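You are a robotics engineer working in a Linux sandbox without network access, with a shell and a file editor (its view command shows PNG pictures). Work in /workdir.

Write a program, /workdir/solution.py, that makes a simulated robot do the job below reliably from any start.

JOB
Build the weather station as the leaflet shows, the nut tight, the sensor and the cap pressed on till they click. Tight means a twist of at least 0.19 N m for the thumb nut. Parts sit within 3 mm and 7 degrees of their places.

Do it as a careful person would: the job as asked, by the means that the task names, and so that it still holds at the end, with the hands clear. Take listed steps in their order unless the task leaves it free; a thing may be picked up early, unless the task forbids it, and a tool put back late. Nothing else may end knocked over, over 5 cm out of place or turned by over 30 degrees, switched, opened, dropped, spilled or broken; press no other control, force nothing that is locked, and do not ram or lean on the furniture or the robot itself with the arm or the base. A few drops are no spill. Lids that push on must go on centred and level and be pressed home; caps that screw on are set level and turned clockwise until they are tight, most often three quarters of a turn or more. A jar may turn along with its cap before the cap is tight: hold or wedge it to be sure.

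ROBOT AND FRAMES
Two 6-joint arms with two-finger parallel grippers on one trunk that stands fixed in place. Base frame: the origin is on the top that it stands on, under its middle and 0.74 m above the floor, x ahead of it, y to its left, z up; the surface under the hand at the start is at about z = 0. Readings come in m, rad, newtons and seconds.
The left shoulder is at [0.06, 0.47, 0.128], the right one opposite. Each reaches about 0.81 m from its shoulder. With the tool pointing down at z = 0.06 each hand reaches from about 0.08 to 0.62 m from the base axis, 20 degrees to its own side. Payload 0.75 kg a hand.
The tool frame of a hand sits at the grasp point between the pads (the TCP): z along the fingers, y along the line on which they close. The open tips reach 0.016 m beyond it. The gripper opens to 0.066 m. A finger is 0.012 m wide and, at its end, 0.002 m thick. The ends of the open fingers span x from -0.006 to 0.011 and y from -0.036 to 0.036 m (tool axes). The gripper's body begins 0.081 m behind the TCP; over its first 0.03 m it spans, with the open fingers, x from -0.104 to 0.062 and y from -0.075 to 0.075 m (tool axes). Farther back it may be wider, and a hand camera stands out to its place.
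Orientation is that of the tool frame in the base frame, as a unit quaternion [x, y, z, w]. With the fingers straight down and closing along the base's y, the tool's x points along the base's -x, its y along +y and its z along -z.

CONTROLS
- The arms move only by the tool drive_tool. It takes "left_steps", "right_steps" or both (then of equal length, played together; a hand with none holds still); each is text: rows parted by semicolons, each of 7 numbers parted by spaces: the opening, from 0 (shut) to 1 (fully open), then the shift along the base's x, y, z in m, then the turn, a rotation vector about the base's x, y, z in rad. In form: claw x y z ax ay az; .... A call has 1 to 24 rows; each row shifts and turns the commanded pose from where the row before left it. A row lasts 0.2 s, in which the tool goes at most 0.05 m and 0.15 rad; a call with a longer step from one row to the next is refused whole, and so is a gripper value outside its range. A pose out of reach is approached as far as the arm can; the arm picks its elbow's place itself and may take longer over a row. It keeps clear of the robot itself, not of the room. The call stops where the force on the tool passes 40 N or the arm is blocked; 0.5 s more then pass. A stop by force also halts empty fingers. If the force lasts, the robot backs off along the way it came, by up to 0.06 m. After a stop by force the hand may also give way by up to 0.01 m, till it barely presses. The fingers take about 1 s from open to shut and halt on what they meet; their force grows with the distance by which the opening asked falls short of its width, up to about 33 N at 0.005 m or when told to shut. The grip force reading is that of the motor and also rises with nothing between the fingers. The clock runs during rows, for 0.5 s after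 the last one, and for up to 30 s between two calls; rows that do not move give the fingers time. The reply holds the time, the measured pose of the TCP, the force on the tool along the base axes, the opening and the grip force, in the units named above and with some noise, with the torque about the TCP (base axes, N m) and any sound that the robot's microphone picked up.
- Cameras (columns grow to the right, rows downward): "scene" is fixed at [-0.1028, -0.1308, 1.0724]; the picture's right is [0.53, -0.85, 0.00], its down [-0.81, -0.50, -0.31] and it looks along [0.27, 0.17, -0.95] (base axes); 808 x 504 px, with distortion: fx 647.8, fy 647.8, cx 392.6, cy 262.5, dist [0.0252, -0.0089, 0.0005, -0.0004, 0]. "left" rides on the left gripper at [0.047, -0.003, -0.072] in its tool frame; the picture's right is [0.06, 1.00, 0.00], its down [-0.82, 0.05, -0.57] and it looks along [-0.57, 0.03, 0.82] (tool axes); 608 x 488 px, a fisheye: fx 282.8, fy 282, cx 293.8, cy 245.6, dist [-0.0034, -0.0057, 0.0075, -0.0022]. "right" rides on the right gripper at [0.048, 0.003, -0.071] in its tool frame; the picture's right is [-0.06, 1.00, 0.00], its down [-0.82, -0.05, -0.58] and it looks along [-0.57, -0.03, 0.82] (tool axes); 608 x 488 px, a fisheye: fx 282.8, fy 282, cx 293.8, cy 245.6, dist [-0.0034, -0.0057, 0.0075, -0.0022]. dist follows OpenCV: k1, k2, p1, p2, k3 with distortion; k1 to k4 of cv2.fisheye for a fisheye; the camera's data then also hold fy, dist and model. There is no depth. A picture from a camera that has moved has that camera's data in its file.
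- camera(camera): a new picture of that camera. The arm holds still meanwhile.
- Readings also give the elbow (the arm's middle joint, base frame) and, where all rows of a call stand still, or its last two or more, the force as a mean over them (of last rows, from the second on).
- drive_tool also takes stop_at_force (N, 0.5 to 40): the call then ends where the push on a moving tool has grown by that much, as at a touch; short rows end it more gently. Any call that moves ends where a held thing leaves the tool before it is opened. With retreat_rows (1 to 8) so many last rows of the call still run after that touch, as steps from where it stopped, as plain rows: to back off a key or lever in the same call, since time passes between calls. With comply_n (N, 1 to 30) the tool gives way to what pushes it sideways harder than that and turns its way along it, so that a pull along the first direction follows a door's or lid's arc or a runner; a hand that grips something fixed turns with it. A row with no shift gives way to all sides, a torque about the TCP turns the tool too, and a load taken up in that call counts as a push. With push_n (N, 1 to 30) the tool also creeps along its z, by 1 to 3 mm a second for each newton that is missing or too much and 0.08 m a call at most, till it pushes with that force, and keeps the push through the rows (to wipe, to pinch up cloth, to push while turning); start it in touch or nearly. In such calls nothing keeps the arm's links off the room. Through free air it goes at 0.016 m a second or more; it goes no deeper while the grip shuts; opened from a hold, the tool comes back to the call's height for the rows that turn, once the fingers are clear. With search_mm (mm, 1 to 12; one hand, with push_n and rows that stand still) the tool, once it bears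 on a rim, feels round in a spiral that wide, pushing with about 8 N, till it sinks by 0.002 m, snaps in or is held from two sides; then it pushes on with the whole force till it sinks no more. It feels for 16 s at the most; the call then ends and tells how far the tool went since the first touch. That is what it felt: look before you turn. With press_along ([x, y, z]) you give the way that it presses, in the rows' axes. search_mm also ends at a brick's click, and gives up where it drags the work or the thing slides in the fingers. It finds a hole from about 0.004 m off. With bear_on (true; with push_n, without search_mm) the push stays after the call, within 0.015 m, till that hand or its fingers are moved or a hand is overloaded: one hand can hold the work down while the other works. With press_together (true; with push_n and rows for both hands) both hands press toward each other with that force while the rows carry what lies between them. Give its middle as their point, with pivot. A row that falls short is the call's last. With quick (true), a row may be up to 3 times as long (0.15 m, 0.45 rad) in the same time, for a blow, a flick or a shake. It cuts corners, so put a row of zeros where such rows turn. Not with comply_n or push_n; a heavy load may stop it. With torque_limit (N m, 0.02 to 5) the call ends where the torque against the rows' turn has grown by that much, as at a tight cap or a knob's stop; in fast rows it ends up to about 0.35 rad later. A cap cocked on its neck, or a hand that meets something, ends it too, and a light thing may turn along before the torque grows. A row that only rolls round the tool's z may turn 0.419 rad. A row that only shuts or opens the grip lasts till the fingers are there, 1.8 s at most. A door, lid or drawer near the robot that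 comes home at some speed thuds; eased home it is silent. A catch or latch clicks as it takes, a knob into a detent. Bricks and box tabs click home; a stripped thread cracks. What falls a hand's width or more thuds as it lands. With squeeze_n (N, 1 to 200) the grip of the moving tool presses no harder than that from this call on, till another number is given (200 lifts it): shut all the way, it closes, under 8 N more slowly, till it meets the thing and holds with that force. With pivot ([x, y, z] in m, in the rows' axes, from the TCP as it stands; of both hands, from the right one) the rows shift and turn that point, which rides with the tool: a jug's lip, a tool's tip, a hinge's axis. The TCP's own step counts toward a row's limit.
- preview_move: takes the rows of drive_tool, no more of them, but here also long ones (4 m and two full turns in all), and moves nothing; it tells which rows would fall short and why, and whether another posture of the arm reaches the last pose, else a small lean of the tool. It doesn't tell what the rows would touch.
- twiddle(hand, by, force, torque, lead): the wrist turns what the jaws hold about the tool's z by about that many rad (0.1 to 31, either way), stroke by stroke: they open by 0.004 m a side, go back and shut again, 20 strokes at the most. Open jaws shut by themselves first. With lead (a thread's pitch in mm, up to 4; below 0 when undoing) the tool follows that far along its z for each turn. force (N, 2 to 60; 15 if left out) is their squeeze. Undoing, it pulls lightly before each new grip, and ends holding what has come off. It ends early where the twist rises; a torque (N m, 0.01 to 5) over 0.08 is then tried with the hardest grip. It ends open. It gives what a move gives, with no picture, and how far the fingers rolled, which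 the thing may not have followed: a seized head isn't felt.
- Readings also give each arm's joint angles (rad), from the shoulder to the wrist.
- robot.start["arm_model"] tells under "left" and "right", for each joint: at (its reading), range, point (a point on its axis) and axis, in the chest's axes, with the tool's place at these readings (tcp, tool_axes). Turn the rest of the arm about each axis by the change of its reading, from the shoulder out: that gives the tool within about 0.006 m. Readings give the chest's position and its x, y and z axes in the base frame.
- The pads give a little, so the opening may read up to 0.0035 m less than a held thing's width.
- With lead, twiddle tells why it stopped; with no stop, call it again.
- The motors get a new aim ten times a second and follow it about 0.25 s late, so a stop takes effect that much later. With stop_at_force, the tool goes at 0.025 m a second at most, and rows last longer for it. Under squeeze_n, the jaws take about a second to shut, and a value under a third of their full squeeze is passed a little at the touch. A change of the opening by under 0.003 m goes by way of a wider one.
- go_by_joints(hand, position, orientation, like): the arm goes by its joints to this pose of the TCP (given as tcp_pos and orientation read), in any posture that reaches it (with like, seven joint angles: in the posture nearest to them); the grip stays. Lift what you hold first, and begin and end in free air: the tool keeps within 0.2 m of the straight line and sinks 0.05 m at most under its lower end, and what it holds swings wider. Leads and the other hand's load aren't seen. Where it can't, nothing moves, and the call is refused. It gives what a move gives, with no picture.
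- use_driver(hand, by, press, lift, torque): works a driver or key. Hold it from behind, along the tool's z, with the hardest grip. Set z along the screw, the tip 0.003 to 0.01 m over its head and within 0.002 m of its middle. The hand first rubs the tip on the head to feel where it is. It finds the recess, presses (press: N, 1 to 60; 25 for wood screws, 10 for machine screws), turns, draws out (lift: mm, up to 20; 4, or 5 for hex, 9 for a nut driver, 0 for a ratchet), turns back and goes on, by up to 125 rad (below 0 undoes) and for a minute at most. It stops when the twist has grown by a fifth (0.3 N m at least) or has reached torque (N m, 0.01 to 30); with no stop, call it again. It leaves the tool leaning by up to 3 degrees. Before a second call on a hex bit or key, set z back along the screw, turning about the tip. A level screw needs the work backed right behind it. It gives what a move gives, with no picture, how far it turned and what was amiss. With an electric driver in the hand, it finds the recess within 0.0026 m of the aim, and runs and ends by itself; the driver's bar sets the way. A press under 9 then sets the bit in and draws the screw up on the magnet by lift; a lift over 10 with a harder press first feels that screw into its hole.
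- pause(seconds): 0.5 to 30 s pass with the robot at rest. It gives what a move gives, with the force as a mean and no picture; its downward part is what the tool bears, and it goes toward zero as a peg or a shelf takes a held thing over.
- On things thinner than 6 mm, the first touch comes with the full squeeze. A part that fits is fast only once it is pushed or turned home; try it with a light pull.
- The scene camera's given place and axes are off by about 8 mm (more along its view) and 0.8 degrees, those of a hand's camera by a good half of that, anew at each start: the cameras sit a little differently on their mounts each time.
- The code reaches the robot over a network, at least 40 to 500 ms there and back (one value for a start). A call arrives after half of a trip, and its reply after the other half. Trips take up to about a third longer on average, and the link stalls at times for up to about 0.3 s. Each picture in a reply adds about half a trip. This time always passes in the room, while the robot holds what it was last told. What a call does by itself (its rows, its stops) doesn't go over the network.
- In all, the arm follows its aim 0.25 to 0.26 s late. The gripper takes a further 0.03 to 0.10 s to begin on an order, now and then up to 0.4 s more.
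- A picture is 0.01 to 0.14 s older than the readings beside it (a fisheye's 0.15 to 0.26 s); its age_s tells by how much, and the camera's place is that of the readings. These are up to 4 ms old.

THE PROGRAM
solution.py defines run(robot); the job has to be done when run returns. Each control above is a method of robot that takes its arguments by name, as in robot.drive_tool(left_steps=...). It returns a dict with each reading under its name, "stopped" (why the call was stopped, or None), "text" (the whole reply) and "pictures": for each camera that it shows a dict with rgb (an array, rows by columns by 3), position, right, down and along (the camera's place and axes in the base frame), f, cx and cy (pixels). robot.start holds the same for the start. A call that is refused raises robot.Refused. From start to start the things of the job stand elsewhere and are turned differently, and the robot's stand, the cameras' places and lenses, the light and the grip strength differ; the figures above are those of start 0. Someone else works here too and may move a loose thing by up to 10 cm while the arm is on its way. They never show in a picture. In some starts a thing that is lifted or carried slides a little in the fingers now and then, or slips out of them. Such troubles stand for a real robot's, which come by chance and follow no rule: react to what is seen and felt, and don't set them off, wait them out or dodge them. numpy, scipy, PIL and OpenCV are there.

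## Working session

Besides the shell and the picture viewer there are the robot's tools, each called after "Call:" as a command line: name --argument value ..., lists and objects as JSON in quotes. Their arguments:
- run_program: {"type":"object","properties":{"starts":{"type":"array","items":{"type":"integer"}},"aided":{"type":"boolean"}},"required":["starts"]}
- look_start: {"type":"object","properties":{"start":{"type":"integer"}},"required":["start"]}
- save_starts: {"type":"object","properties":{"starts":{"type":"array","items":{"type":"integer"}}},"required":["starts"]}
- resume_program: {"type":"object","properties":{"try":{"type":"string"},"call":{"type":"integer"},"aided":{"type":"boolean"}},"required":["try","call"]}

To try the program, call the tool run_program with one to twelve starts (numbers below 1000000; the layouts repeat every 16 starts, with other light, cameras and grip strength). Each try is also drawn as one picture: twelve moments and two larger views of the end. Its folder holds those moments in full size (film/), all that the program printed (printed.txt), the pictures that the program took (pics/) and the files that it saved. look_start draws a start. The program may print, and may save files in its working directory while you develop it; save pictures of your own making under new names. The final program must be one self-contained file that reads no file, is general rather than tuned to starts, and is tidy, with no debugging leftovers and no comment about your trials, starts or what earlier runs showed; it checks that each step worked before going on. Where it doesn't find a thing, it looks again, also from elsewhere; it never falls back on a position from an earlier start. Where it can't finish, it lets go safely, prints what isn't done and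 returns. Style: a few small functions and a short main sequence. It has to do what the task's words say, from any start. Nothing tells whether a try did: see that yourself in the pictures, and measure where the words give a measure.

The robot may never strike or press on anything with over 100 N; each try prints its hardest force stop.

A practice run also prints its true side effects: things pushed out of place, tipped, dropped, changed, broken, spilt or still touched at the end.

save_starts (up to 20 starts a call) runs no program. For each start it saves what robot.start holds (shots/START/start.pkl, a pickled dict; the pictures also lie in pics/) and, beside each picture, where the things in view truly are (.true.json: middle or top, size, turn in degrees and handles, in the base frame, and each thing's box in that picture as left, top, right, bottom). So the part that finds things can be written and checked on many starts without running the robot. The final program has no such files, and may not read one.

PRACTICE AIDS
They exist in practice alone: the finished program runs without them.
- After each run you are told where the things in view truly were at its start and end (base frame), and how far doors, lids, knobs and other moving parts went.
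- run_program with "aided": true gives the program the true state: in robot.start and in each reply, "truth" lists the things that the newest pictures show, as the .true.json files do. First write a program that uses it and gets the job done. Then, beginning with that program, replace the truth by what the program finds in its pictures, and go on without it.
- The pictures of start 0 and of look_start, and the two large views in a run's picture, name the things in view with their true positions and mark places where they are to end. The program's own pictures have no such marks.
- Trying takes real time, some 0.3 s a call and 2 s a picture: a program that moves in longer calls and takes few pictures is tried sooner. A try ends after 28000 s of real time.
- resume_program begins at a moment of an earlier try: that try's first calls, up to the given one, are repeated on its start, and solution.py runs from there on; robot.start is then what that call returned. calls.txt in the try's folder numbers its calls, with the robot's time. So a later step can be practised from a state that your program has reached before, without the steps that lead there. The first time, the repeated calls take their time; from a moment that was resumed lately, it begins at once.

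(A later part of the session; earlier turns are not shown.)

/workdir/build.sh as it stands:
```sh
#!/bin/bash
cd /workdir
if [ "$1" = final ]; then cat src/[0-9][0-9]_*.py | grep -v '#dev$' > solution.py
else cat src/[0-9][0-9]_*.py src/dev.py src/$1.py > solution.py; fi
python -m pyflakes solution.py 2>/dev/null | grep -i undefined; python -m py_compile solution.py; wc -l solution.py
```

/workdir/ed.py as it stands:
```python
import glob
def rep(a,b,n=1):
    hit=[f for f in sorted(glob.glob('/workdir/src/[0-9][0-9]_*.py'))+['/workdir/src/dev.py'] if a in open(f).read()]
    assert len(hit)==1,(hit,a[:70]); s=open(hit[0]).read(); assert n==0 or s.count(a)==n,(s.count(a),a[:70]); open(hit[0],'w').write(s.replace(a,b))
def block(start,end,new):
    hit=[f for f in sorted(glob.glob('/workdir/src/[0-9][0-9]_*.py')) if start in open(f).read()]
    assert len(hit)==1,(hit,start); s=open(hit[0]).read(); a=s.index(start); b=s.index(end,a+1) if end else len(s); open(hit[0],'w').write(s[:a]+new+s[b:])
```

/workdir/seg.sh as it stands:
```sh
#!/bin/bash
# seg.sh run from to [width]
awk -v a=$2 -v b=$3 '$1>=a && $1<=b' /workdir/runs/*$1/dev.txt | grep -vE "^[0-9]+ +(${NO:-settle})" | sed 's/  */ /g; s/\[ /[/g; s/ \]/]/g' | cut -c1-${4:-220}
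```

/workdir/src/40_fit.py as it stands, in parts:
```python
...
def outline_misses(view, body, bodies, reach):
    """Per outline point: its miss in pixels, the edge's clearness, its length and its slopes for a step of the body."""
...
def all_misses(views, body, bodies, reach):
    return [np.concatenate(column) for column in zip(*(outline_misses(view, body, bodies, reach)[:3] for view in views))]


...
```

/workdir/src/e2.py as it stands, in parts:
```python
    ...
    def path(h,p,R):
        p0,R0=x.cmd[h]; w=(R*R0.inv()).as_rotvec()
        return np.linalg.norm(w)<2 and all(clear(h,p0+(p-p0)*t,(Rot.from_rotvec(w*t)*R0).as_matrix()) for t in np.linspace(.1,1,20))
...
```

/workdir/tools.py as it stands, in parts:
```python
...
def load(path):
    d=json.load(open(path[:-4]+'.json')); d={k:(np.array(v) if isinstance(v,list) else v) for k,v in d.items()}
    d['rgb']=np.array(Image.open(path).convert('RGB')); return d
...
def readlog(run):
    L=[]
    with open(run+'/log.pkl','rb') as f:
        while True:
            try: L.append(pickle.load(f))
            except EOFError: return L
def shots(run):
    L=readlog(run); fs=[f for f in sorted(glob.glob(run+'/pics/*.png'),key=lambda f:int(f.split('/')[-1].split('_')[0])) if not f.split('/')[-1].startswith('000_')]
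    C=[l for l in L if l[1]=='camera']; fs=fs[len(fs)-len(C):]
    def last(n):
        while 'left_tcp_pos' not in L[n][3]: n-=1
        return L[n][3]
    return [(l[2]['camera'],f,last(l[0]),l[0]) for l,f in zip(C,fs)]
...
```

```bash
cd /workdir && python - <<'E'
from ed import *
rep('src/40_fit.py','''    return [np.concatenate(column) for column in zip(*(outline_misses(view, body, bodies, reach)[:3] for view in views))]''','''    return np.hstack([np.zeros((3, 0))] + [np.array(outline_misses(view, body, bodies, reach)[:3]) for view in views])''')
E
./build.sh f; cat st.py; cat src/dev.py src/f.py; ls q*.py; head -c 1500 runs/038_start78/dev.txt; ls runs/038_start78 runs/038_start76 | head -60
```

```text
1933 solution.py
"""from st import *; arms=state(file)"""
import sys; from tools import *
exec(compile(open('/workdir/solution.py').read(),'solution.py','exec'))
class R_: pass
def state(f):
    S=pickle.load(open(f,'rb')); r=R_(); r.start=S['start']; arms=make_arms(r); th=arms[0].things; th[:]=load_things(S)
    for a,e,h,d in zip(arms,S['errors'],S['held'],S['arms']):
        a.model.errors=e; a.__dict__.update(d); a.held=None if h is None else th[h]; a.note(S['last'])
    return arms
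def why(arm,tools,gap,bodies):
    ro=np.array([joints_for(arm.hand,t) for t in tools])
    if slack(ro)<-.2: return 'range'
    if abs(np.diff(ro,axis=0)).max()>.7: return 'jump'
    for n,tool in enumerate(tools):
        q=arm.model.joints(tool,2); hand,links=placed(tool,hand_balls(min(gap,OPEN))),link_balls(arm.hand,q); whole=np.vstack([hand,links[3:]]); far=np.minimum(abs((whole[:,:3]-tool[:3,3])@tool[:3,2]-13*MM),.1)
        if slack(q)<0: return 'slack%d'%np.minimum(q-JOINT_RANGE[0],JOINT_RANGE[1]-q).argmin()
        if ball_gap(hand,links[:8])<3*MM: return 'self'
        if arm.own_room(q,hand,links)<3*MM: return 'barred'
        if np.any(whole[:,2]-whole[:,3]<.06*far-1.5*MM): return 'table'
        for b in bodies:
            g=body_gaps(whole,[b])-(.06*far-1.5*MM)
            if g.min()<0: return f'{b.kind}:{"finger" if g.argmin()<22 else "palm" if g.argmin()<len(hand) else "link"}'
    return 'ok'
def whys(arms,part,grips): return [(a.hand,dict(collections.Counter(why(a,[part.pose@p.grip,over(part.pose@p.grip)],p.width+SPARE,without(a.things,part)) for p in grips))) for a in arms]


import pickle, time, os, sys, traceback, json
from PIL import Image
np.set_printoptions(precision=2,suppress=True,linewidth=200)
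class Log:
    me=None; k=0
    def __init__(s,robot,n=0):
        s._r=robot; s.start=robot.start; s.Refused=robot.Refused; s.n=n; s.t=0; s.f=open('log.pkl','wb'); s.out=open('dev.txt','w'); s._put('start',{},robot.start); Log.me=s; os.makedirs('fits',exist_ok=True)
    def _put(s,name,kw,r):
        d={k:v for k,v in r.items() if k!='pictures'}; d['pics']=list(r.get('pictures',())); s.t=r.get('time_s',s.t); s.last=d if 'left_tcp_pos' in d else s.__dict__.get('last')
        pickle.dump((s.n,name,kw,d),s.f); s.f.flush()
        extra=[l for l in r.get('text','').split('\n') if l and not l.startswith(('left_','right_','chest','time_s','left joints allow','right joints allow','stops so far','truth'))]
        if name not in('camera','start') and extra: say('TEXT',name,{k:v for k,v in kw.items() if 'steps' not in k},' / '.join(extra)[:600])
    def __getattr__(s,name):
        def call(**kw):
            r=getattr(s._r,name)(**kw); s.n+=1; s._put(name,kw,r); return r
        return call
def say(*a):
    if Log.me: print(Log.me.n,*['%.2f'%v if isinstance(v,float) else v for v in a],file=Log.me.out,flush=True)
def _draw(v,bodies,others,out=300):
    O=[[v.pixels(o[1]) for o in visible_outline(v,b,list(bodies)+list(others))] for b in bodies]
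    P=v.pixels(bodies[0].corners()); c=(P.max(0)+P.min(0))/2; half=min(250,max(40,(P.max(0)-P.min(0)).max()/2*1.3+15)); k=out/2/half
    im=cv2.warpAffine(v.rgb,np.array([[-k,0,out/2+k*c[0]],[0,-k,out/2+k*c[1]]]),(out,out),flags=cv2.INTER_CUBIC); im=(255*(im/255.)**.8).astype(np.uint8)
    for o,col in zip(O,[(255,0,255),(0,255,255),(255,255,0)]*3):
        for p in (c-np.vstack(o+[np.zeros((0,2))]))*k+out/2: cv2.circle(im,tuple(int(round(a)) for a in p),1 if k>2.5 else 0,col,-1)
    cv2.putText(im,f"{v.n} {v.model.hand[0]} "+' '.join('%s %d'%(b.kind[:3],b.match*100) for b in bodies),(3,14),0,.45,(255,255,0)); return im
_fit=fit
def fit(views,spreads,others=(),**kw):
    before=[b.pose for b in spreads]; _fit(views,spreads,others,**kw); who=sys._getframe(1).f_code.co_name
    if Log.me and views and who not in('refit','fit_from'):
        B=list(spreads); rel=inverse(B[-1].pose)@B[0].pose
        say('fit',who,*[f'{b.kind} {b.match:.2f}/{b.seen:.0f} d{(step_between(p,b.pose)*[1e3,1e3,1e3,57.3,57.3,57.3]).round(1)}' for b,p in zip(B,before)],*(['rel',(rel[:3,3]*1e3).round(1),(rel[:2,2]/DEG).round(1),round(bearing_of(rel[:,0])/DEG)] if len(B)>1 else []))
        Image.fromarray(np.hstack([_draw(v,B,others) for v in views[-2:]])).save(f'fits/{Log.me.n:04d}.jpg',quality=88)
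        with open('fits.pkl','ab') as f: pickle.dump((Log.me.n,who,[v.n for v in views],[(b.kind,p,b.pose) for b,p in zip(B,before)]),f)
def save(arms,name):
    arms[0].drive([STILL]); th=arms[0].things; st=dict(Log.me.start); st['pictures']={k:{a:b for a,b in p.items() if a!='rgb'} for k,p in st['pictures'].items()}
    pickle.dump(dict(step=Log.me.k,name=str(name),n=Log.me.n,t=Log.me.t,start=st,last=Log.me.last,arms=[dict(width=a.width,aim=a.aim,opening=a.opening,grip=a.grip,taken_from=a.taken_from,trim=a.trim,heard=a.heard) for a in arms],handled=[b.handled for b in th],errors=[a.model.errors for a in arms],held=[th.index(a.held) if a.held else None for a in arms],
        things=[(b.kind,b.pose,[(s.colour,s.corners,s.traced) for s in b.shape]) for b in th]),open(f'state_{name}.pkl','wb')); say('SAVE',name,'t=%.0f cpu=%.0f'%(Log.me.t,time.process_time()))
def load_things(S):
    B=[Body(k,NOWHERE if p[0,3]>5 else p,[Solid(c,P/MM,t) for c,P,t in e] if k in('foot','rotor') else None) for k,p,e in S['things']]
    for b,h in zip(B,S.get('handled') or [b.kind in os.environ.get('HANDLED',open('/workdir/handled.txt').read()) for b in B]): b.handled=h
    return B
def restore(robot):
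    if robot.start.get('time_s',9)<5: return make_arms(Log(robot)),None
    F=open('/workdir/load.txt').read().split(); SS=[pickle.load(open('/workdir/runs/'+f.replace(':','/state_')+'.pkl','rb')) for f in F]; now=robot.start
    S=min(SS,key=lambda S:abs(S['t']-now['time_s'])+sum(length(np.array(S['last'][h+'_tcp_pos'])-now[h+'_tcp_pos']) for h in SIDE)*1e3)
    log=Log(robot,S['n']); log.start=S['start']; log.last=now; log.k=S['step']; log.trouble=S['name'][0]=='t' and S['name'][1].isdigit()
    arms=make_arms(log); say('resumed',F[[s is S for s in SS].index(True)],*[(np.array(now[h+'_tcp_pos'])-S['last'][h+'_tcp_pos'])/MM for h in SIDE]); th=arms[0].things; th[:]=load_things(S)
    for a,e,h,d in zip(arms,S['errors'],S['held'],S['arms']):
        a.model.errors=e; a.__dict__.update(d); a.held=None if h is None else th[h]; a.note(now)
    return arms,S['step']
def tru(arm,*names):
    r=arm.robot.camera(camera=arm.hand); return ' '.join('%s %s %s'%(t['name'].split()[-1],(np.array(t['centre'])/MM).round(1),(t['yaw'],t.get('tilt',0))) for t in (r.get('truth') or []) if any(n in t['name'] for n in names))
def show(arm,foot,w,*a): say(w,Log.me.t,apply(inverse(foot.pose)@arm.tool,11*MM*Z)/MM,arm.tool[:2,2]/DEG,arm.q[5],arm.gap/MM,arm.force,arm.twist,*a)
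_seek=seek
def seek(views,body,spread,others,pivot=None):
    p=body.pose; _seek(views,body,spread,others,pivot); who=sys._getframe(1).f_code.co_name
    if Log.me and views:
        say('seek',who,f'{body.kind} {body.match:.2f}/{body.seen:.0f} d{(step_between(p,body.pose)*[1e3,1e3,1e3,57.3,57.3,57.3]).round(1)}')
        Image.fromarray(np.hstack([_draw(v,[body],others) for v in views[-2:]])).save(f'fits/{Log.me.n:04d}.jpg',quality=88)
        with open('fits.pkl','ab') as f: pickle.dump((Log.me.n,who,[v.n for v in views],[(body.kind,p,body.pose)]),f)
def run(robot):
    arms,k=restore(robot); steps=list(STEPS); fresh=k is None
    try:
        if not fresh and Log.me.trouble: succeeds(arms,survey)
        if not fresh or succeeds(arms,survey):
            del steps[:k or 0]
            while steps:
                Log.me.k=k=len(STEPS)-len(steps); say('STEP',steps[0][0]); save(arms,k)
                if k==STOP or not succeeds(arms,*steps[0][1:]): break
                steps.pop(0)
        if k!=STOP: succeeds(arms,withdraw_both)
    except Exception: say(traceback.format_exc()); print(traceback.format_exc()[-600:])
    print('left',len(steps),'t=%.0f cpu=%.0f'%(Log.me.t,time.process_time()))
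STOP=99
q1.py
q10.py
q11.py
q12.py
q13.py
q14.py
q15.py
q16.py
q2.py
q3.py
q4.py
q5.py
q6.py
q7.py
q8.py
q9.py
54 drift [-0.01 -0.01 -0.01  0.05 -0.02 -0.05]
64 Traceback (most recent call last):
  File "solution.py", line 1924, in run
    if not fresh or succeeds(arms,survey):
                    ~~~~~~~~^^^^^^^^^^^^^
  File "solution.py", line 1842, in succeeds
    step(arms, *arguments)
    ~~~~^^^^^^^^^^^^^^^^^^
  File "solution.py", line 1176, in survey
    take_stock(views, things)
    ~~~~~~~~~~^^^^^^^^^^^^^^^
  File "solution.py", line 784, in take_stock
    find(views, charts, body, without(things, body), ways, glare)
    ~~~~^^^^^^^^^^^^^^^^^^^^^^^^^^^^^^^^^^^^^^^^^^^^^^^^^^^^^^^^^
  File "solution.py", line 770, in find
    tried.append((refit(views, body, others), body.pose))
                  ~~~~~^^^^^^^^^^^^^^^^^^^^^
  File "solution.py", line 757, in refit
    fit(views, {body: spread(6, 5, 0.5 if flat else 12, 15)}, near, reach=(14 if body.kind == "board" else 7) * MM, play=0.3 * MM)
    ~~~^^^^^^^^^^^^^^^^^^^^^^^^^^^^^^^^^^^^^^^^^^^^^^^^^^^^^^^^^^^^^^^^^^^^^^^^^^^^^^^^^^^^^^^^^^^^^^^^^^^^^^^^^^^^^^^^^^^^^^^^^^^
  File "solution.py", line 1887, in fit
    before=[b.pose for b in spreads]; _fit(views,spreads,others,**kw); who=sys._getframe(1).f_code.co_name
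                                      ~~~~^^^^^^^^^^^^^^^^^^^^^^^^^^^
  File "solution.py", line 598, in fit
    body.match = match_of(views, body, bodies + list(others))
                 ~~~~~~~~^^^^^^^^^^^^^^^^^^^^^^^^^^^^^^^^^^^^
  File "solution.py", line 552, in match_of
    miss, clear, size = all_misses(viewsruns/038_start76:
calls.txt
dev.txt
film
film.png
fits
fits.pkl
log.pkl
pics
printed.txt
solution.py
state_0.pkl
state_1.pkl
state_10.pkl
state_11.pkl
state_12.pkl
state_2.pkl
state_3.pkl
state_4.pkl
state_5.pkl
state_6.pkl
state_7.pkl
state_8.pkl
state_9.pkl
state_handy0.pkl
state_handy11.pkl
state_handy12.pkl
state_slot.pkl
state_t633.pkl
state_thread.pkl

runs/038_start78:
calls.txt
dev.txt
film
film.png
fits
log.pkl
pics
printed.txt
solution.pyTraceback (most recent call last):
  File "<stdin>", line 2, in <module>
  File "/workdir/ed.py", line 4, in rep
    assert len(hit)==1,(hit,a[:70]); s=open(hit[0]).read(); assert n==0 or s.count(a)==n,(s.count(a),a[:70]); open(hit[0],'w').write(s.replace(a,b))
           ^^^^^^^^^^^
AssertionError: ([], 'src/40_fit.py')
```

```bash
cd /workdir && cat src/70_build.py src/80_steps.py src/90_main.py
```

```text
# ---------------------------------------------------------------- putting a part in its place

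# Where a kind of part goes: onto which base, into which seats in the base's axes, how far over a seat it first
# meets the base, how hard it is pushed home (N) and how far from its seat it may then be seen.
Place = collections.namedtuple("Place", "kind base seats depth pushes leeway", defaults=((4,), 2.7 * MM))
HOVER = 20 * MM
WORKPLACE = np.array([0.215, 0.03, 0])


def plan_for(place, plans):
    goals = [(0, place.base.pose @ seat @ spin) for seat in place.seats for spin in ALIKE[place.kind]]
    return plan_move(plans, goals, from_above(place.depth + HOVER))


def measure(arm, base):
    """Finds how the held part sits in the hand, and where the thing is that it goes onto."""
    if not arm.grips():
        raise Trouble(f"the {arm.held.kind} has slipped")
    observe(arm, base, arm.held, spread(2.5, 2.5, 5, 5))
    arm.grip = inverse(arm.tool) @ arm.held.pose


def nose_of(part):
    return min(solid.corners[:, 2].min() for solid in part.shape) * Z


def insert(arm, base, seat, depth):
    """Lowers the held part into its seat. Where it meets an edge, it lifts a little and aims anew, at last along a spiral."""
    part, nose, phase = arm.held, nose_of(arm.held), DICE.uniform(0, 2 * np.pi)

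    def tool_at(height):
        return like(base.pose @ shifted(seat, aside + height * Z), part.pose, part.kind) @ inverse(arm.grip)

    def height_now():
        return (inverse(base.pose @ seat) @ part.pose)[2, 3]

    def sinks_to(height):
        arm.slide(tool_at(height), pace=4 * MM, free=False)
        say("dip", height / MM, (apply(inverse(base.pose @ seat) @ part.pose, nose) - nose) / MM, arm.force)  #dev
        return height_now() < height + 3.5 * MM

    for misses in range(10):
        if arm.clicked():
            return
        measure(arm, base)
        height, aside = min(height_now(), depth), 0.35 * MM * max(misses - 2, 0) * heading(phase + 2.4 * misses)
        if height < depth - 3 * MM:
            arm.taken_from = None
            if height < 4.5 * MM:
                return
        arm.slide(tool_at(height + 7 * MM))
        measure(arm, base)
        arm.settle(tool_at(height + 3.5 * MM), 0.5 * MM, 1.5 * MM, apply(arm.grip, nose))
        for stop in np.linspace(height - 5 * MM, -2 * MM, 2 + int(height / (14 * MM))):
            if not any(sinks_to(stop) for _ in range(3)) or not arm.grips():
                break
    raise Trouble(f"the {part.kind} does not go into its place")


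def sits(arm, part, place, seat):
    """Whether both hands' pictures show the part in this seat. If it is not even near, it counts as lost."""
    base = place.base
    part.pose = like(base.pose @ seat, part.pose, part.kind)
    views = observe(arm, base)
    part.pose = like(base.pose @ seat, part.pose, part.kind)
    fit(views, {part: spread(2, 4, 5, 5), base: STEADY}, without(arm.things, part, base))
    miss = inverse(base.pose @ seat) @ part.pose
    say("seated", part.kind, miss[:3, 3] / MM, angle_between(miss[:3, 2], Z) / DEG)  #dev
    if part.match < 0.5 or miss[2, 3] < -place.leeway - 2 * MM:
        part.pose = NOWHERE
    return part.pose is not NOWHERE and max(length(miss[:2, 3]), miss[2, 3]) < place.leeway and angle_between(miss[:3, 2], Z) < 12 * DEG


def over_seats(parts, place):
    return [part for part in parts if any(length((inverse(place.base.pose @ seat) @ part.pose)[:2, 3]) < 6 * MM for seat in place.seats)]


def make_handy(arms, place, plans):
    """Turns the rotor, or turns the foot and stands it where both hands reach it well, if that makes the work much easier."""
    base, now = place.base, place.base.pose
    spots, costs, lift = now[None, :3, 3], np.zeros(1), 0
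    if base.kind == "foot":
        spots, lift = np.array([now[:3, 3], *itertools.product(np.r_[0.17:0.3:0.01], np.r_[-0.12:0.16:0.01], [0])]), 35 * MM
        costs = length((spots - WORKPLACE) / [0.04, 0.06, 1]) ** 2 + crowding(spots, without(arms[0].things, base))

    def cost_at(frame):
        base.pose = frame
        cost, base.pose = plan_for(place, plans).cost, now
        return cost + 0.2 * length(step_between(now, frame)[3:])

    staying, plan = costs[0] + cost_at(now) - 1, Plan()
    if staying > costs.min() + cheapest(plans).cost:
        goals = [(costs.min() + cost_at(goal), goal) for goal in pose(spots[costs.argmin()]) @ spins(15)]
        plan = plan_move(takings(arms, base), [goal for goal in goals if goal[0] < staying], straight_from(now, lift))
        say("handy", base.kind, float(costs[0]), float(staying), float(costs.min()), spots[costs.argmin()] / MM, float(min(g[0] for g in goals)), float(plan.cost))  #dev
    if plan.arm:
        shift(plan, lift)
        look_over(arms, place)
        save(arms, f"handy{Log.me.k}")  #dev


def look_over(arms, place):
    """Has both hands look at the seats, and finds the base anew."""
    mouths = apply(place.base.pose, np.array(place.seats)[:, :3, 3])
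    reach = Body(place.kind, pose()).shape[0].radius + 8 * MM
    for arm in arms:
        watch(arm, np.vstack([mouths + reach * heading(angle) + 8 * MM * Z for angle in range(6)]), [arm.tool], 35 * DEG)
    observe(arms[0], place.base, spin=180)


def choose(arms, place):
    """The plan for the part that is easiest to bring, after getting it and the base to where they are handy."""
    parts = without(of_kind(arms[0].things, place.kind), *lost(arms[0].things))
    if not parts:
        raise Trouble(f"no {place.kind} is to be seen")
    part = min(parts, key=lambda part: cheapest(takings(arms, part)).cost)
    for bearable in (AWKWARD, -1):
        if cheapest(takings(arms, part)).cost > bearable:
            lay_out(arms, part)
        if place.kind in ("sensor", "cup"):
            make_handy(arms, place, takings(arms, part))
        plan = plan_for(place, takings(arms, part))
        if plan.arm:
            break
    return plan


def bring(arms, place):
    """Takes a part and holds it over its seat, with the other hand looking on. One that is stuck there comes first."""
    stuck = over_seats(of_kind(arms[0].things, place.kind), place)
    plan = plan_for(place, takings(arms, stuck[0])) if stuck else choose(arms, place)
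    if not plan.arm:
        raise Trouble(f"no hand can bring the {place.kind} to its place")
    tools = from_above(place.depth + HOVER)(plan.goal @ plan.grip)[::-1]
    points = plan.goal[:3, 3] + nose_of(plan.part) + np.outer([0, place.depth + MM, place.depth + 12 * MM], Z)
    look_on = functools.partial(watch, plan.arm, points, tools + [backed(tools[-1], LIFT)], (40 if place.kind == "cup" else 20) * DEG)
    take(plan)
    look_on()
    if not stuck:
        carry(plan.arm, plan.goal, place.depth + HOVER)
        look_on()
    return plan.arm, plan.part, inverse(place.base.pose) @ plan.goal


def put_on(arms, place):
    """Gets a part into its place and makes sure that it sits there. One that went astray may be there already."""
    parts = of_kind(arms[0].things, place.kind)
    if place.kind == "cup" or lost(parts) or over_seats(parts, place):
        look_over(arms, place)
    for part, seat in itertools.product(over_seats(parts, place) + lost(parts), place.seats):
        if sits(arms[0], part, place, seat):
            return part
    arm, part, seat = bring(arms, place)
    insert(arm, place.base, seat, place.depth)
    for force in place.pushes:
        if not arm.clicked():
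            arm.press(force)
    let_go(arm)
    if not sits(arm, part, place, seat):
        raise Trouble(f"the {part.kind} does not sit in its place")
    return part


def join(arms, base, part, seat=None):
    """From now on the part counts as a piece of the base: in this seat, or else where it was seen."""
    base.take_on(part, inverse(base.pose) @ part.pose if seat is None else seat)
    arms[0].things.remove(part)
    for arm in arms:
        arm.heard = ""


def press_till_click(arms, part, base):
    """Presses on the part's top with the edge of the shut fingertips."""
    def tool_at(axes, height):
        top = apply(part.pose, (20 * MM + height) * Z)
        return pose(top + MM * unit((base.pose[:3, 3] - top) * (X + Y)) - axes @ FINGERTIP, axes)

    choices = [(arm, pointing(yaw * DEG, tilt * DEG)) for arm in arms for yaw in range(0, 360, 15) for tilt in (30, 40, 50)]
    arm, axes = min(choices, key=lambda choice: choice[0].strain(from_above(LIFT)(tool_at(choice[1], 0)), 0, without(arms[0].things, part)))
    arm.opening, tools = 0, [tool_at(axes, height) for height in (10 * MM, 30 * MM, 0)]
    arm.travel(backed(tools[0], 25 * MM))
    watch(arm, part.corners(), tools, 20 * DEG)
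    for force in (15, 22, 28, 33):
        arm.slide(tool_at(axes, 8 * MM), free=False)
        observe(arm, base, part)
        arm.settle(tool_at(axes, 2.5 * MM), 0.8 * MM, 1.5 * MM, FINGERTIP)
        arm.slide(tool_at(axes, -4 * MM), pace=4 * MM, free=False)
        say("touch", apply(inverse(part.pose) @ arm.tool, FINGERTIP) / MM, arm.force)  #dev
        arm.press(force)
        say("press", force, apply(inverse(part.pose) @ arm.tool, FINGERTIP) / MM, arm.force, arm.heard)  #dev
        arm.press(-1)
        if arm.clicked():
            break
    arm.slide(backed(tools[0], 25 * MM))
    observe(arm, base, part)


# ---------------------------------------------------------------- the thumb nut

NUT_SEAT, NUT_PUSH, TIGHT = 124 * MM, 22, 0.19
_, NUT_GRIP, NUT_WIDTH, *_ = side_grips(25.4, 4, {0: 0}, pad=PAD * [0.3, 0, 1])[0]


def grip_nut(arm, nut, foot):
    """Grips the nut with the wrist wound back, and tells how far it still is over its seat."""
    arm.roll_to(-2.8)
    observe(arm, foot, nut, spread(4, 1, 1, 1))
    arm.settle(like(pose(nut.pose[:3, 3]), arm.tool @ inverse(NUT_GRIP), "nut") @ NUT_GRIP, MM, 1.5 * MM, PAD * Z)
    arm.open_to(0)
    if not arm.grips():
        raise Trouble("the fingers missed the nut")
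    return (inverse(foot.pose) @ nut.pose)[2, 3] - NUT_SEAT


def turn_nut(arm, nut, foot, angle, push, **options):
    """One stroke, pushing down so that the foot does not turn along. Tells the twist that it ends with."""
    before = apply(arm.tool, PAD * Z)
    arm.press(push)
    stopped = arm.roll_to(arm.q[5] + angle, 0.1 + angle / 28, **options)["stopped"]
    twist = options["torque_limit"] if "torque grew" in (stopped or "") else arm.twist
    show(arm, foot, "roll")  #dev
    arm.press(-1)
    for body in (nut, foot):
        body.pose = shifted(body.pose, (apply(arm.tool, PAD * Z) - before) * (X + Y))
    arm.open_to(NUT_WIDTH + SPARE)
    arm.slide(raised(arm.tool, 9 * MM), free=False)
    return twist


def run_down(arm, nut, foot):
    """Turns the nut in long, light strokes, and in short ones near its seat, till it resists."""
    for stroke in range(36):
        if grip_nut(arm, nut, foot) > max(0.9, stroke / 10) * MM:
            turn_nut(arm, nut, foot, 5.6, 5 + stroke / 4, torque_limit=0.2)
        elif turn_nut(arm, nut, foot, 1.1, NUT_PUSH, torque_limit=0.3) >= 0.3:
            return
    raise Trouble("the nut does not run down")


def tighten(arms, nut, foot):
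    """The wrist springs back after a stop by torque, so the last strokes have none, and the twist is read at their end."""
    arm = nearest(arms, nut)
    tools = [arm.model.tool(np.r_[arm.model.joints(nut.pose @ NUT_GRIP)[:5], roll]) for roll in np.linspace(-2.8, 2.8, 15)]
    arm.width, arm.opening = NUT_WIDTH, NUT_WIDTH + SPARE
    arm.travel(raised(tools[0], 55 * MM))
    watch(arm, nut.corners()[::8], tools, 5 * DEG)
    arm.slide(raised(tools[0], 6 * MM))
    run_down(arm, nut, foot)
    for margin in (0.2, 0.16, 0.12, 0.08, 0.05, 0.03, 0.02):
        grip_nut(arm, nut, foot)
        if turn_nut(arm, nut, foot, 0.35, NUT_PUSH) > TIGHT + margin:
            arm.slide(raised(arm.tool, 55 * MM))
            return
    raise Trouble("the nut does not get tight")


# ---------------------------------------------------------------- the leaflet's steps

MAST_TOP = 172
SLOT = pose(np.array([0, -18.9, 19.5]) * MM)
SOCKETS = [spin @ pose(np.array([17, 0, 27.8]) * MM) for spin in spins(120)]


def on_mast(arms, kind, height, **options):
    return Place(kind, the(arms[0].things, "foot"), [pose(height * MM * Z)], (MAST_TOP - height) * MM, **options)


def mount_sensor(arms):
    place = Place("sensor", the(arms[0].things, "foot"), [SLOT], 5.5 * MM, (10,))
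    sensor = put_on(arms, place)
    save(arms, "slot")  #dev
    if not arms[0].clicked():
        press_till_click(arms, sensor, place.base)
    if not arms[0].clicked():
        raise Trouble("the sensor has not clicked")
    join(arms, place.base, sensor)


def stack(arms, kind, height):
    place = on_mast(arms, kind, height)
    join(arms, place.base, put_on(arms, place), *place.seats)


def mount_nut(arms):
    place = on_mast(arms, "nut", 131.5, leeway=9 * MM)
    nut = put_on(arms, place)
    save(arms, "thread")  #dev
    tighten(arms, nut, place.base)
    join(arms, place.base, nut, pose(NUT_SEAT * Z))


def mount_hub(arms):
    put_on(arms, on_mast(arms, "hub", HUB_SEAT)).kind = "rotor"


def mount_cap(arms):
    place = Place("cap", the(arms[0].things, "rotor"), [pose(23.4 * MM * Z)], 7.9 * MM, (10, 18, 28), 2.2 * MM)
    cap = put_on(arms, place)
    if not arms[0].clicked():
        raise Trouble("the cap has not clicked")
    join(arms, place.base, cap, *place.seats)


def mount_cup(arms):
    rotor = the(arms[0].things, "rotor")
    place = Place("cup", rotor, [seat for seat in SOCKETS if rotor.distance(apply(rotor.pose, seat[None, :3, 3])) > 0], 14.6 * MM)
    join(arms, rotor, put_on(arms, place))


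STEPS = [("the sensor", mount_sensor),
         *[(f"louvre {k + 1}", stack, "louvre", 44 + 16 * k) for k in range(4)],
         ("the roof", stack, "roof", 108),
         ("the nut", mount_nut),
         ("the bearing", stack, "bearing", 138),
         ("the hub", mount_hub),
         ("the cap", mount_cap),
         *[(f"cup {k + 1}", mount_cup) for k in range(3)]]
TRIES = 8


def make_arms(robot):
    things = [Body("unseen", pose()), Body("post", pose()), *[Body("stand", pose(shoulder(hand) * (X + Y))) for hand in SIDE],
              Body("board", NOWHERE), *[Body(kind, NOWHERE) for kind in PARTS for _ in range(PARTS[kind])]]
    left, right = arms = [Arm(robot, hand, things) for hand in SIDE]
    left.other, right.other = right, left
    return arms


def succeeds(arms, step, *arguments):
    """Carries out a step. After trouble it frees the hands, looks round and tries again in another way."""
    for failures in range(TRIES):
        try:
            for arm in sorted(arms, key=lambda arm: bool(arm.held)):
                arm.whim = 0.5 * failures
                free_hand(arm)
            if failures:
                survey(arms)
            step(arms, *arguments)
            return True
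        except (Trouble, arms[0].robot.Refused) as trouble:
            print(f"Trouble: {trouble}"[:150])
            say("TROUBLE", trouble, [f.name for f in traceback.extract_tb(trouble.__traceback__)])  #dev
            save(arms, f"t{Log.me.n}")  #dev
    return False


def run(robot):
    arms, steps = make_arms(robot), list(STEPS)
    if succeeds(arms, survey):
        while steps and succeeds(arms, *steps[0][1:]):
            steps.pop(0)
    succeeds(arms, withdraw_both)
    print(f"Not done: {', '.join(step[0] for step in steps)}." if steps else "The weather station is built.")
```

```bash
cd /workdir && python - <<'E'
from ed import *
rep('''    return [np.concatenate(column) for column in zip(*(outline_misses(view, body, bodies, reach)[:3] for view in views))]''','''    return np.hstack([np.zeros((3, 0))] + [np.array(outline_misses(view, body, bodies, reach)[:3]) for view in views])''')
E
./build.sh f
cat > q17.py <<'E'
from rp import *
import time
for name in sys.argv[1:]:
    d=sorted(glob.glob(f'/workdir/runs/*{name}'))[-1]; S=shots(d); L=readlog(d)
    ref=pickle.load(open('/workdir/runs/038_start76/state_0.pkl','rb'))
    st=dict(L[0][3]); st['pictures']={h:load(f'{d}/pics/000_{h}.png') for h in ('left','right')} if os.path.exists(f'{d}/pics/000_left.png') else None
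    print(name,len(S),st['pictures'] is not None, sorted(os.listdir(d+'/pics'))[:5])
E
OMP_NUM_THREADS=1 python q17.py 038_start78; cat tools.py; cat src/50_arm.py
```

```text
1933 solution.py
038_start78 30 True ['000_left.json', '000_left.png', '000_right.json', '000_right.png', '000_scene.json']
import json, numpy as np, cv2
from PIL import Image
np.set_printoptions(precision=4,suppress=True,linewidth=200)
def load(path):
    d=json.load(open(path[:-4]+'.json')); d={k:(np.array(v) if isinstance(v,list) else v) for k,v in d.items()}
    d['rgb']=np.array(Image.open(path).convert('RGB')); return d
def proj(c,P):
    P=np.asarray(P,float); q=(P-c['position'])@np.stack([c['right'],c['down'],c['along']],1)
    k=c['dist']
    if c['model']=='fisheye':
        r=np.hypot(q[...,0],q[...,1]); t=np.arctan2(r,q[...,2]); s=t*(1+k[0]*t**2+k[1]*t**4+k[2]*t**6+k[3]*t**8)/np.maximum(r,1e-12)
        x,y=q[...,0]*s,q[...,1]*s
    else:
        a,b=q[...,0]/q[...,2],q[...,1]/q[...,2]; r2=a*a+b*b; s=1+k[0]*r2+k[1]*r2**2+k[4]*r2**3
        x=a*s+2*k[2]*a*b+k[3]*(r2+2*a*a); y=b*s+k[2]*(r2+2*b*b)+2*k[3]*a*b
    return np.stack([c['f']*x+c['cx'],c['fy']*y+c['cy']],-1)
def plane(c,o,u,v,w,h,res):
    a,b=np.meshgrid((np.arange(w)-w/2)*res,(np.arange(h)-h/2)*res)
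    P=np.array(o)+a[...,None]*np.array(u)+b[...,None]*np.array(v)
    m=proj(c,P).astype(np.float32); return cv2.remap(c['rgb'],m[...,0],m[...,1],cv2.INTER_CUBIC)
def sheet(ims,cols,path):
    h=max(i.shape[0] for i in ims); w=max(i.shape[1] for i in ims); rows=-(-len(ims)//cols)
    W=np.zeros((rows*h,cols*w,3),np.uint8)
    for n,i in enumerate(ims): W[n//cols*h:n//cols*h+i.shape[0],n%cols*w:n%cols*w+i.shape[1]]=i if i.ndim==3 else i[...,None]
    Image.fromarray(W).save(path)
import pickle, glob
from scipy.spatial.transform import Rotation as Rot
def readlog(run):
    L=[]
    with open(run+'/log.pkl','rb') as f:
        while True:
            try: L.append(pickle.load(f))
            except EOFError: return L
def shots(run):
    L=readlog(run); fs=[f for f in sorted(glob.glob(run+'/pics/*.png'),key=lambda f:int(f.split('/')[-1].split('_')[0])) if not f.split('/')[-1].startswith('000_')]
    C=[l for l in L if l[1]=='camera']; fs=fs[len(fs)-len(C):]
    def last(n):
        while 'left_tcp_pos' not in L[n][3]: n-=1
        return L[n][3]
    return [(l[2]['camera'],f,last(l[0]),l[0]) for l,f in zip(C,fs)]
def plot(x,groups,path='v/a.png',w=1100,h=200):
    ims=[]
    for Y in groups:
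        Y=np.asarray(Y,float).reshape(len(x),-1); im=np.full((h,w,3),255,np.uint8); lo,hi=np.nanmin(Y),np.nanmax(Y)+1e-9; fy=lambda y:(h-6-(y-lo)/(hi-lo)*(h-12)); X=(np.array(x)-min(x))/(max(x)-min(x))*(w-50)+45
        cv2.line(im,(0,int(fy(0))),(w,int(fy(0))),(200,200,200)); cv2.line(im,(0,0),(w,0),(0,0,0))
        for y,c in zip(Y.T,[(220,0,0),(0,150,0),(0,0,230),(0,0,0),(200,0,200),(0,180,180)]):
            P=np.int32(np.c_[X,fy(y)]); cv2.polylines(im,[P],False,c,1,cv2.LINE_AA)
            for p in P: cv2.circle(im,tuple(p.tolist()),2,c,-1)
        cv2.putText(im,'%.2f'%hi,(2,14),0,.4,(0,0,0)); cv2.putText(im,'%.2f'%lo,(2,h-4),0,.4,(0,0,0)); ims.append(im)
    sheet(ims,1,path)


# ---------------------------------------------------------------- driving an arm

OPEN = 66 * MM
STILL = np.zeros(6)
BEARING = 20  # An upward force over this, in N, is more than the joints' friction: the hand bears on something.


def pointing(yaw, tilt=0.0, roll=0.0):
    """The axes of a tool that points down, then leans by tilt toward the heading yaw."""
    return turn(yaw * Z) @ turn((np.pi - tilt) * Y) @ turn(roll * Z)


class Arm:
    """One arm. Its joints sag and stick, so it keeps count of its command and aims beyond its goals."""
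    SAG = np.array([0, 2.75, 2.35, 10, 5, 0]) * 1e-3
    STICK = np.array([2.0, 2.8, 6.8, 2.3, 3.0, 2.0]) * 1e-3
    STICK_UNDER_WEIGHT = np.array([0, 1.55, 0, 0, 0, 0]) * 1e-3
    SOFTNESS = np.array([5, 4.2, 4.2, 15, 10, 50]) * 1e-3

    def __init__(self, robot, hand, things):
        self.robot, self.hand, self.things = robot, hand, things
        self.model, self.barred = ArmModel(hand), Body("barred", pose())
        self.other = self.held = self.grip = self.taken_from = None
        self.opening, self.width, self.trim, self.heard, self.whim = OPEN, 0, np.zeros(6), "", 0
        self.note(robot.start)
        self.aim = chain(hand, self.felt)[0]
        self.stated_mount = inverse(chain(hand, self.q)[0]) @ stated_camera(robot.start["pictures"][hand])

    def note(self, reply):
        """Takes in the readings. The joints' torques tell what angles the motors are asked for: felt."""
        read = pose(reply[f"{self.hand}_tcp_pos"], Rotation.from_quat(reply[f"{self.hand}_orientation"]).as_matrix())
        self.stand_at(joints_for(self.hand, read))
        self.gap, self.force = reply[f"{self.hand}_finger_gap"], np.array(reply[f"{self.hand}_wrist_force"])
        _, points, axes = chain(self.hand, self.q)
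        torques = np.cross(axes, points[3] - points) @ self.force + axes @ reply[f"{self.hand}_ft_torque"]
        self.twist = -torques[5]
        self.heard += reply.get("heard") or ""
        self.felt = self.beyond(self.q, 0) - self.trim - self.SOFTNESS * torques

    def clicked(self):
        return self.heard.rfind("snap") > self.heard.rfind("pop")

    def grips(self):
        return max(self.width - 5 * MM, 1.5 * MM) < self.gap < self.width + 2 * MM

    def stand_at(self, q):
        self.q, self.tool = q, self.model.tool(q)
        if self.held:
            self.held.pose = self.tool @ self.grip

    def beyond(self, q, senses):
        """The joint angles to ask for so that joints turning in these senses come to rest at q."""
        weight = weight_torques(*chain(self.hand, q))
        return q + self.trim - self.SAG * weight + senses * (self.STICK + self.STICK_UNDER_WEIGHT * abs(weight))

    def drive(self, steps, **options):
        """Plays these rows. A stop changes the commands of both arms."""
        rows = [" ".join(f"{value:.6f}" for value in (min(self.opening / OPEN, 1), *step)) for step in steps]
        self.aim = functools.reduce(stepped, steps, self.aim)
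        for first in range(0, len(rows), 24):
            reply = self.robot.drive_tool(**{f"{self.hand}_steps": ";".join(rows[first:first + 24])}, **options)
            self.note(reply)
            self.other.note(reply)
            if reply["stopped"] or "out of reach" in reply["text"]:
                for arm in (self, self.other):
                    arm.aim, arm.trim = chain(arm.hand, arm.felt)[0], np.zeros(6)
                break
        return reply

    def open_to(self, opening):
        self.opening = opening
        self.drive([STILL, STILL])

    def follow(self, way, pace=45 * MM, free=True):
        """Passes these joint angles and slackens the command, lest the joints creep on. Free ways trim the aim."""
        way = np.clip(way, *FULL_RANGE)
        senses = np.tanh(np.diff([self.q, *way], axis=0) / 0.002)
        aims, steps = [joints_for(self.hand, self.aim), *map(self.beyond, way, senses)], []
        for start, end in zip(aims, aims[1:]):
            for count in itertools.count(2):
                tools = [chain(self.hand, q)[0] for q in np.linspace(start, end, count)]
                part = np.array([step_between(a, b) for a, b in zip(tools, tools[1:])])
                if length(part[:, :3]).max() < pace and length(part[:, 3:]).max() < 3 * pace:
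                    steps += list(part)
                    break
        slacken = step_between(tools[-1], chain(self.hand, self.beyond(way[-1], 0))[0])
        reply = self.drive(steps + [STILL, STILL, slacken])
        drift = np.clip(wrapped(joints_for(self.hand, self.aim) - self.felt), -0.05, 0.05)
        say("drift", drift) if abs(drift).max() > 0.04 else 0  #dev
        self.trim = np.clip(self.trim + 0.5 * free * abs(senses[-1]) * (way[-1] - self.q), drift - 0.006, drift + 0.006)
        if free and (reply["stopped"] or abs(way[-1] - self.q).max() > 0.2):
            raise Trouble(reply["stopped"] or f"the {self.hand} arm did not get where it was sent")

    def slide(self, *tools, pace=10 * MM, free=True):
        """Goes to these poses in straight lines."""
        way = []
        for start, end in zip((self.tool, *tools), tools):
            step = step_between(start, end)
            shares = np.linspace(0, 1, int(length(step[:3]) / (16 * MM) + length(step[3:]) / 0.2) + 2)[1:]
            way += [self.model.joints(stepped(start, share * step)) for share in shares]
        if abs(np.diff([self.q, *way], axis=0)).max() > 0.8:
            raise Trouble(f"the {self.hand} arm cannot follow a straight line there")
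        self.follow(way, pace, free)

    def settle(self, tool, across, up, point=np.zeros(3)):
        """Corrects till this point of the tool is where the pose puts it, with as few of the coarse joints as will do."""
        allowed = np.array([across, across, up, *[1.2 * DEG] * 3])
        for _ in range(8):
            miss = step_between(self.tool @ pose(point), tool @ pose(point)) / allowed
            say("settle", (miss * allowed)[:3] / MM, (miss * allowed)[3:] / DEG)  #dev
            if max(length(miss[:2]), *abs(miss[2:])) < 1:
                return
            if self.force[2] > BEARING:
                return self.press(0)
            _, points, axes = chain(self.hand, self.q)
            slopes = np.hstack([np.cross(axes, apply(self.tool, point) - points), axes]) / allowed
            for coarse in ((0, 0, 0), (0, 0, 1), (1, 0, 0), (0, 1, 0), (0, 1, 1), (1, 1, 1)):
                change = np.linalg.lstsq(slopes.T * [*coarse, 1, 1, 1], miss)[0]
                if length(miss - change @ slopes) < 0.7:
                    break
            self.follow([self.q + change])

    def press(self, force):
        """Has the fingertips, held up where they are, press down with this force."""
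        _, points, axes = chain(self.hand, self.q)
        self.follow([self.q - force * self.SOFTNESS * np.cross(axes, apply(self.tool, PAD) - points)[:, 2]], 10 * MM, free=False)

    def roll_to(self, angle, stride=0.38, **options):
        count = int(abs(angle - self.q[5]) / stride) + 1
        return self.drive([np.r_[0, 0, 0, self.aim[:3, 2] * (angle - self.q[5]) / count]] * count, **options)

    def balls(self, q=None, gap=None):
        """The balls that fill the hand with what it holds, and those of the links."""
        q = self.q if q is None else q
        balls = hand_balls(self.gap if gap is None else gap)
        if self.held:
            balls = np.vstack([balls, placed(self.grip, self.held.balls())])
        return placed(self.model.tool(q), balls), link_balls(self.hand, q)

    def own_room(self, q, hand, links):
        """How far the hand is from its upper arm, and from the room round the stands that the robot bars to an open hand."""
        read = placed(chain(self.hand, q)[0], hand_balls(OPEN))
        return min(ball_gap(hand, links[:8]), np.min(self.barred.distance(read[:, :3]) - read[:, 3]))

    def room(self, q, others=np.zeros((0, 4))):
        """How far the arm is at these joint angles from the things, the other balls, itself and the axis of its stand."""
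        hand, links = self.balls(q)
        whole, wrist = np.vstack([hand, links[3:]]), chain(self.hand, q)[1][3] - shoulder(self.hand)
        return min(body_gaps(whole, without(self.things, self.held)).min(), ball_gap(whole, others),
                   self.own_room(q, hand, links), wrist @ heading(q[0]) - 40 * MM)

    def strain(self, tools, gap, bodies):
        """How awkward a way through these poses is among these bodies: 0 with room all round, infinite if it cannot be taken."""
        roughly, worst = np.array([joints_for(self.hand, tool) for tool in tools]), 0
        if slack(roughly) < -0.2 or abs(np.diff(roughly, axis=0)).max() > 0.9:
            return np.inf
        for tool in tools:
            q = self.model.joints(tool, 2)
            hand, links = placed(tool, hand_balls(min(gap, OPEN))), link_balls(self.hand, q)
            whole = np.vstack([hand, links[3:]])
            gaps, far = body_gaps(whole, bodies), np.minimum(abs((whole[:, :3] - tool[:3, 3]) @ tool[:3, 2] - 13 * MM), 0.1)
            ease = min(slack(q) / 0.35, (self.own_room(q, hand, links) - 3 * MM) / (20 * MM), 1)
            if ease < 0 or np.any(gaps < 0.06 * far - 1.5 * MM):
                return np.inf
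            worst = max(worst, np.sum(np.maximum(1 - gaps / (3 * MM + 0.2 * far), 0) ** 2) + 3 * (1 - ease) ** 2)
        return worst + self.whim * DICE.random()

    def way_to(self, q, others):
        return find_way(lambda at: self.room(at, others), self.q, q)

    def travel(self, tool):
        """Goes to this pose by a free way; the other arm steps aside if it has to."""
        q = self.model.joints(tool)
        others = np.vstack(self.other.balls())
        way = self.way_to(q, others) if self.other.held or ball_gap(np.vstack(self.balls(q)), others) > 10 * MM else None
        if way is None and not self.other.held:
            self.other.withdraw()
            way = self.way_to(q, np.vstack(self.other.balls()))
        if way is None or slack(q) < -0.1:
            raise Trouble(f"the {self.hand} arm finds no free way")
        self.follow(way)

    def withdraw(self):
        """Goes back to the arm's own side."""
        way = self.way_to(self.model.joints(survey_pose(self.hand, *REST)), np.vstack(self.other.balls()))
        if way is None:
            raise Trouble(f"the {self.hand} arm finds no way back")
        self.follow(way)

    def sweep(self, tools):
        """The balls that fill the arm at these poses."""
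        return np.vstack([balls for tool in tools for balls in self.balls(self.model.joints(tool), OPEN)])

    def claim(self, tools):
        """Has the other arm keep clear of these poses."""
        if ball_gap(self.sweep(tools), np.vstack(self.other.balls())) < 15 * MM and not self.other.held:
            self.other.withdraw()

    def look(self):
        reply = self.robot.camera(camera=self.hand)
        picture, self.heard = reply["pictures"][self.hand], self.heard + (reply.get("heard") or "")
        self.stand_at(joints_for(self.hand, stated_camera(picture) @ inverse(self.stated_mount)))
        view = View(picture, self.model, self.q, self.gap)
        view.hands.append(fingers(self.other.tool, self.other.gap))
        view.n = self.robot.n  #dev
        return view


def stated_camera(picture):
    axes = Rotation.from_matrix(np.transpose([picture["right"], picture["down"], picture["along"]]))
    return pose(picture["position"], axes.as_matrix())


def slack(q):
    """How far the joints are from the ends of their ranges."""
    return min((q - JOINT_RANGE[0]).min(), (JOINT_RANGE[1] - q).min())
```

```bash
cd /workdir && for s in "037_start74 660 675" "038_start76 620 636" "038_start81 645 658" "038_start77 615 630"; do ./seg.sh $s 190; echo; done; grep -h "plan cup" runs/03[1378]_*/dev.txt | awk '{print $7}' | sort | uniq -c
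```

```text
661 watch 0.29 False
664 seek observe rotor 0.78/1606 d[-0.1 0.9 0.8 -0.5 0.1 0.1]
664 fit observe rotor 0.78/1610 d[0. -0. 0. -0.1 0. -0.]
664 plan cup right 2.50 104.00 [0.53 -0.17 2.49 0.14 0.87 0.54] [1.45 0.34 1.83 -0.14 1.19 -0.04]
667 seek take cup 0.78/372 d[-0.2 -0.1 1.1 -0.3 -1.9 -0.4]
669 seek take cup 0.81/871 d[-0.3 0.2 -0.8 -3.6 -1.7 -1.5]
672 gap 0.00 32.20
672 TROUBLE the fingers missed the cup ['succeeds', 'mount_cup', 'put_on', 'bring', 'choose', 'lay_out', 'take']
673 SAVE t672 t=1528 cpu=412

620 seek observe rotor 0.87/1051 d[0.7 0.3 -0. 0.4 -0.3 -0.7]
620 fit observe rotor 0.87/1051 d[0.1 -0.1 0. 0.1 -0. -0.]
620 fit sits cup 0.84/497 d[-0.4 -0.6 0.5 2.8 -0.8 0.1] rotor 0.86/1069 d[0. -0.2 0. 0. 0. 0.] rel [-8.7 -15.3 28.3] [0.7 -2.8] -120
620 seated cup [0.55 0.12 0.48] 2.92
620 STEP cup 2
621 SAVE 11 t=1339 cpu=294
621 watch 0.71 False
623 watch 0.52 False
626 seek observe rotor 0.87/971 d[-0.7 1.2 0.2 0. -0.2 0.2]
626 fit observe rotor 0.87/971 d[0. 0. 0. 0. -0.1 -0.]
626 plan cup right 2.64 94.98 32.20 [0.83 -0.17 2.55 -0.01 1.09 -0.03] [0.67 0.45 1.66 -0.33 0.85 -1.7]
628 seek take cup 0.81/359 d[-0.1 -0.1 -0.2 -0.1 -0.6 -1.2]
628 newest 0.81
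630 seek take cup 0.82/838 d[0.2 -0.9 1.2 -6.6 -2.8 1.1]
630 newest 0.85
633 gap 0.00 32.20
633 TROUBLE the fingers missed the cup ['succeeds', 'mount_cup', 'put_on', 'bring', 'choose', 'lay_out', 'take']
634 SAVE t633 t=1383 cpu=312

646 seek observe rotor 0.94/1045 d[0.6 -0.3 0.3 -0.4 0.2 -0.3]
646 fit observe rotor 0.93/1047 d[-0.1 -0.1 -0.1 -0.1 0.1 -0.]
646 plan cup right 2.50 90.00 32.20 [0.53 0.54 1.47 0.17 0.94 2.36] [1.46 0.11 2.17 -0.23 0.8 -1.76]
650 seek take cup 0.85/344 d[0.9 0.3 0.6 1.7 -1.9 0.6]
650 newest 0.85
652 seek take cup 0.97/776 d[0.2 0.5 1.4 2.1 -2.5 0.2]
652 newest 0.96
656 gap 0.00 32.20
656 TROUBLE the fingers missed the cup ['succeeds', 'mount_cup', 'put_on', 'bring', 'choose', 'lay_out', 'take']
657 SAVE t656 t=1363 cpu=312

616 seek take cup 0.92/680 d[0.2 0.4 -1. 0.6 0.3 0.3]
616 newest 0.89
627 TROUBLE the fingers cannot get at the cup ['succeeds', 'mount_cup', 'put_on', 'bring', 'take']
628 SAVE t627 t=1272 cpu=295

      5 32.20
     13 4.20
     72 [
      3 [-0.85
      2 [-1.01
      1 [-1.09
      1 [-1.28
      1 [-1.32
      1 [-1.37
      2 [-1.38
      1 [-1.43
      1 [-1.45
      2 [-1.48
      4 [-1.5
      1 [-1.52
      1 [-1.53
      1 [-1.55
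      1 [0.29
      4 [0.3
      1 [0.32
      2 [0.37
      1 [0.46
      1 [0.47
      1 [0.54
      2 [0.55
      2 [0.57
      1 [0.58
      1 [0.6
      2 [0.61
      1 [0.63
      2 [0.67
      1 [0.76
      1 [0.82
      1 [0.84
      1 [0.85
      1 [1.2
      1 [1.29
      1 [1.34
      3 [1.35
      1 [1.36
      3 [1.37
```

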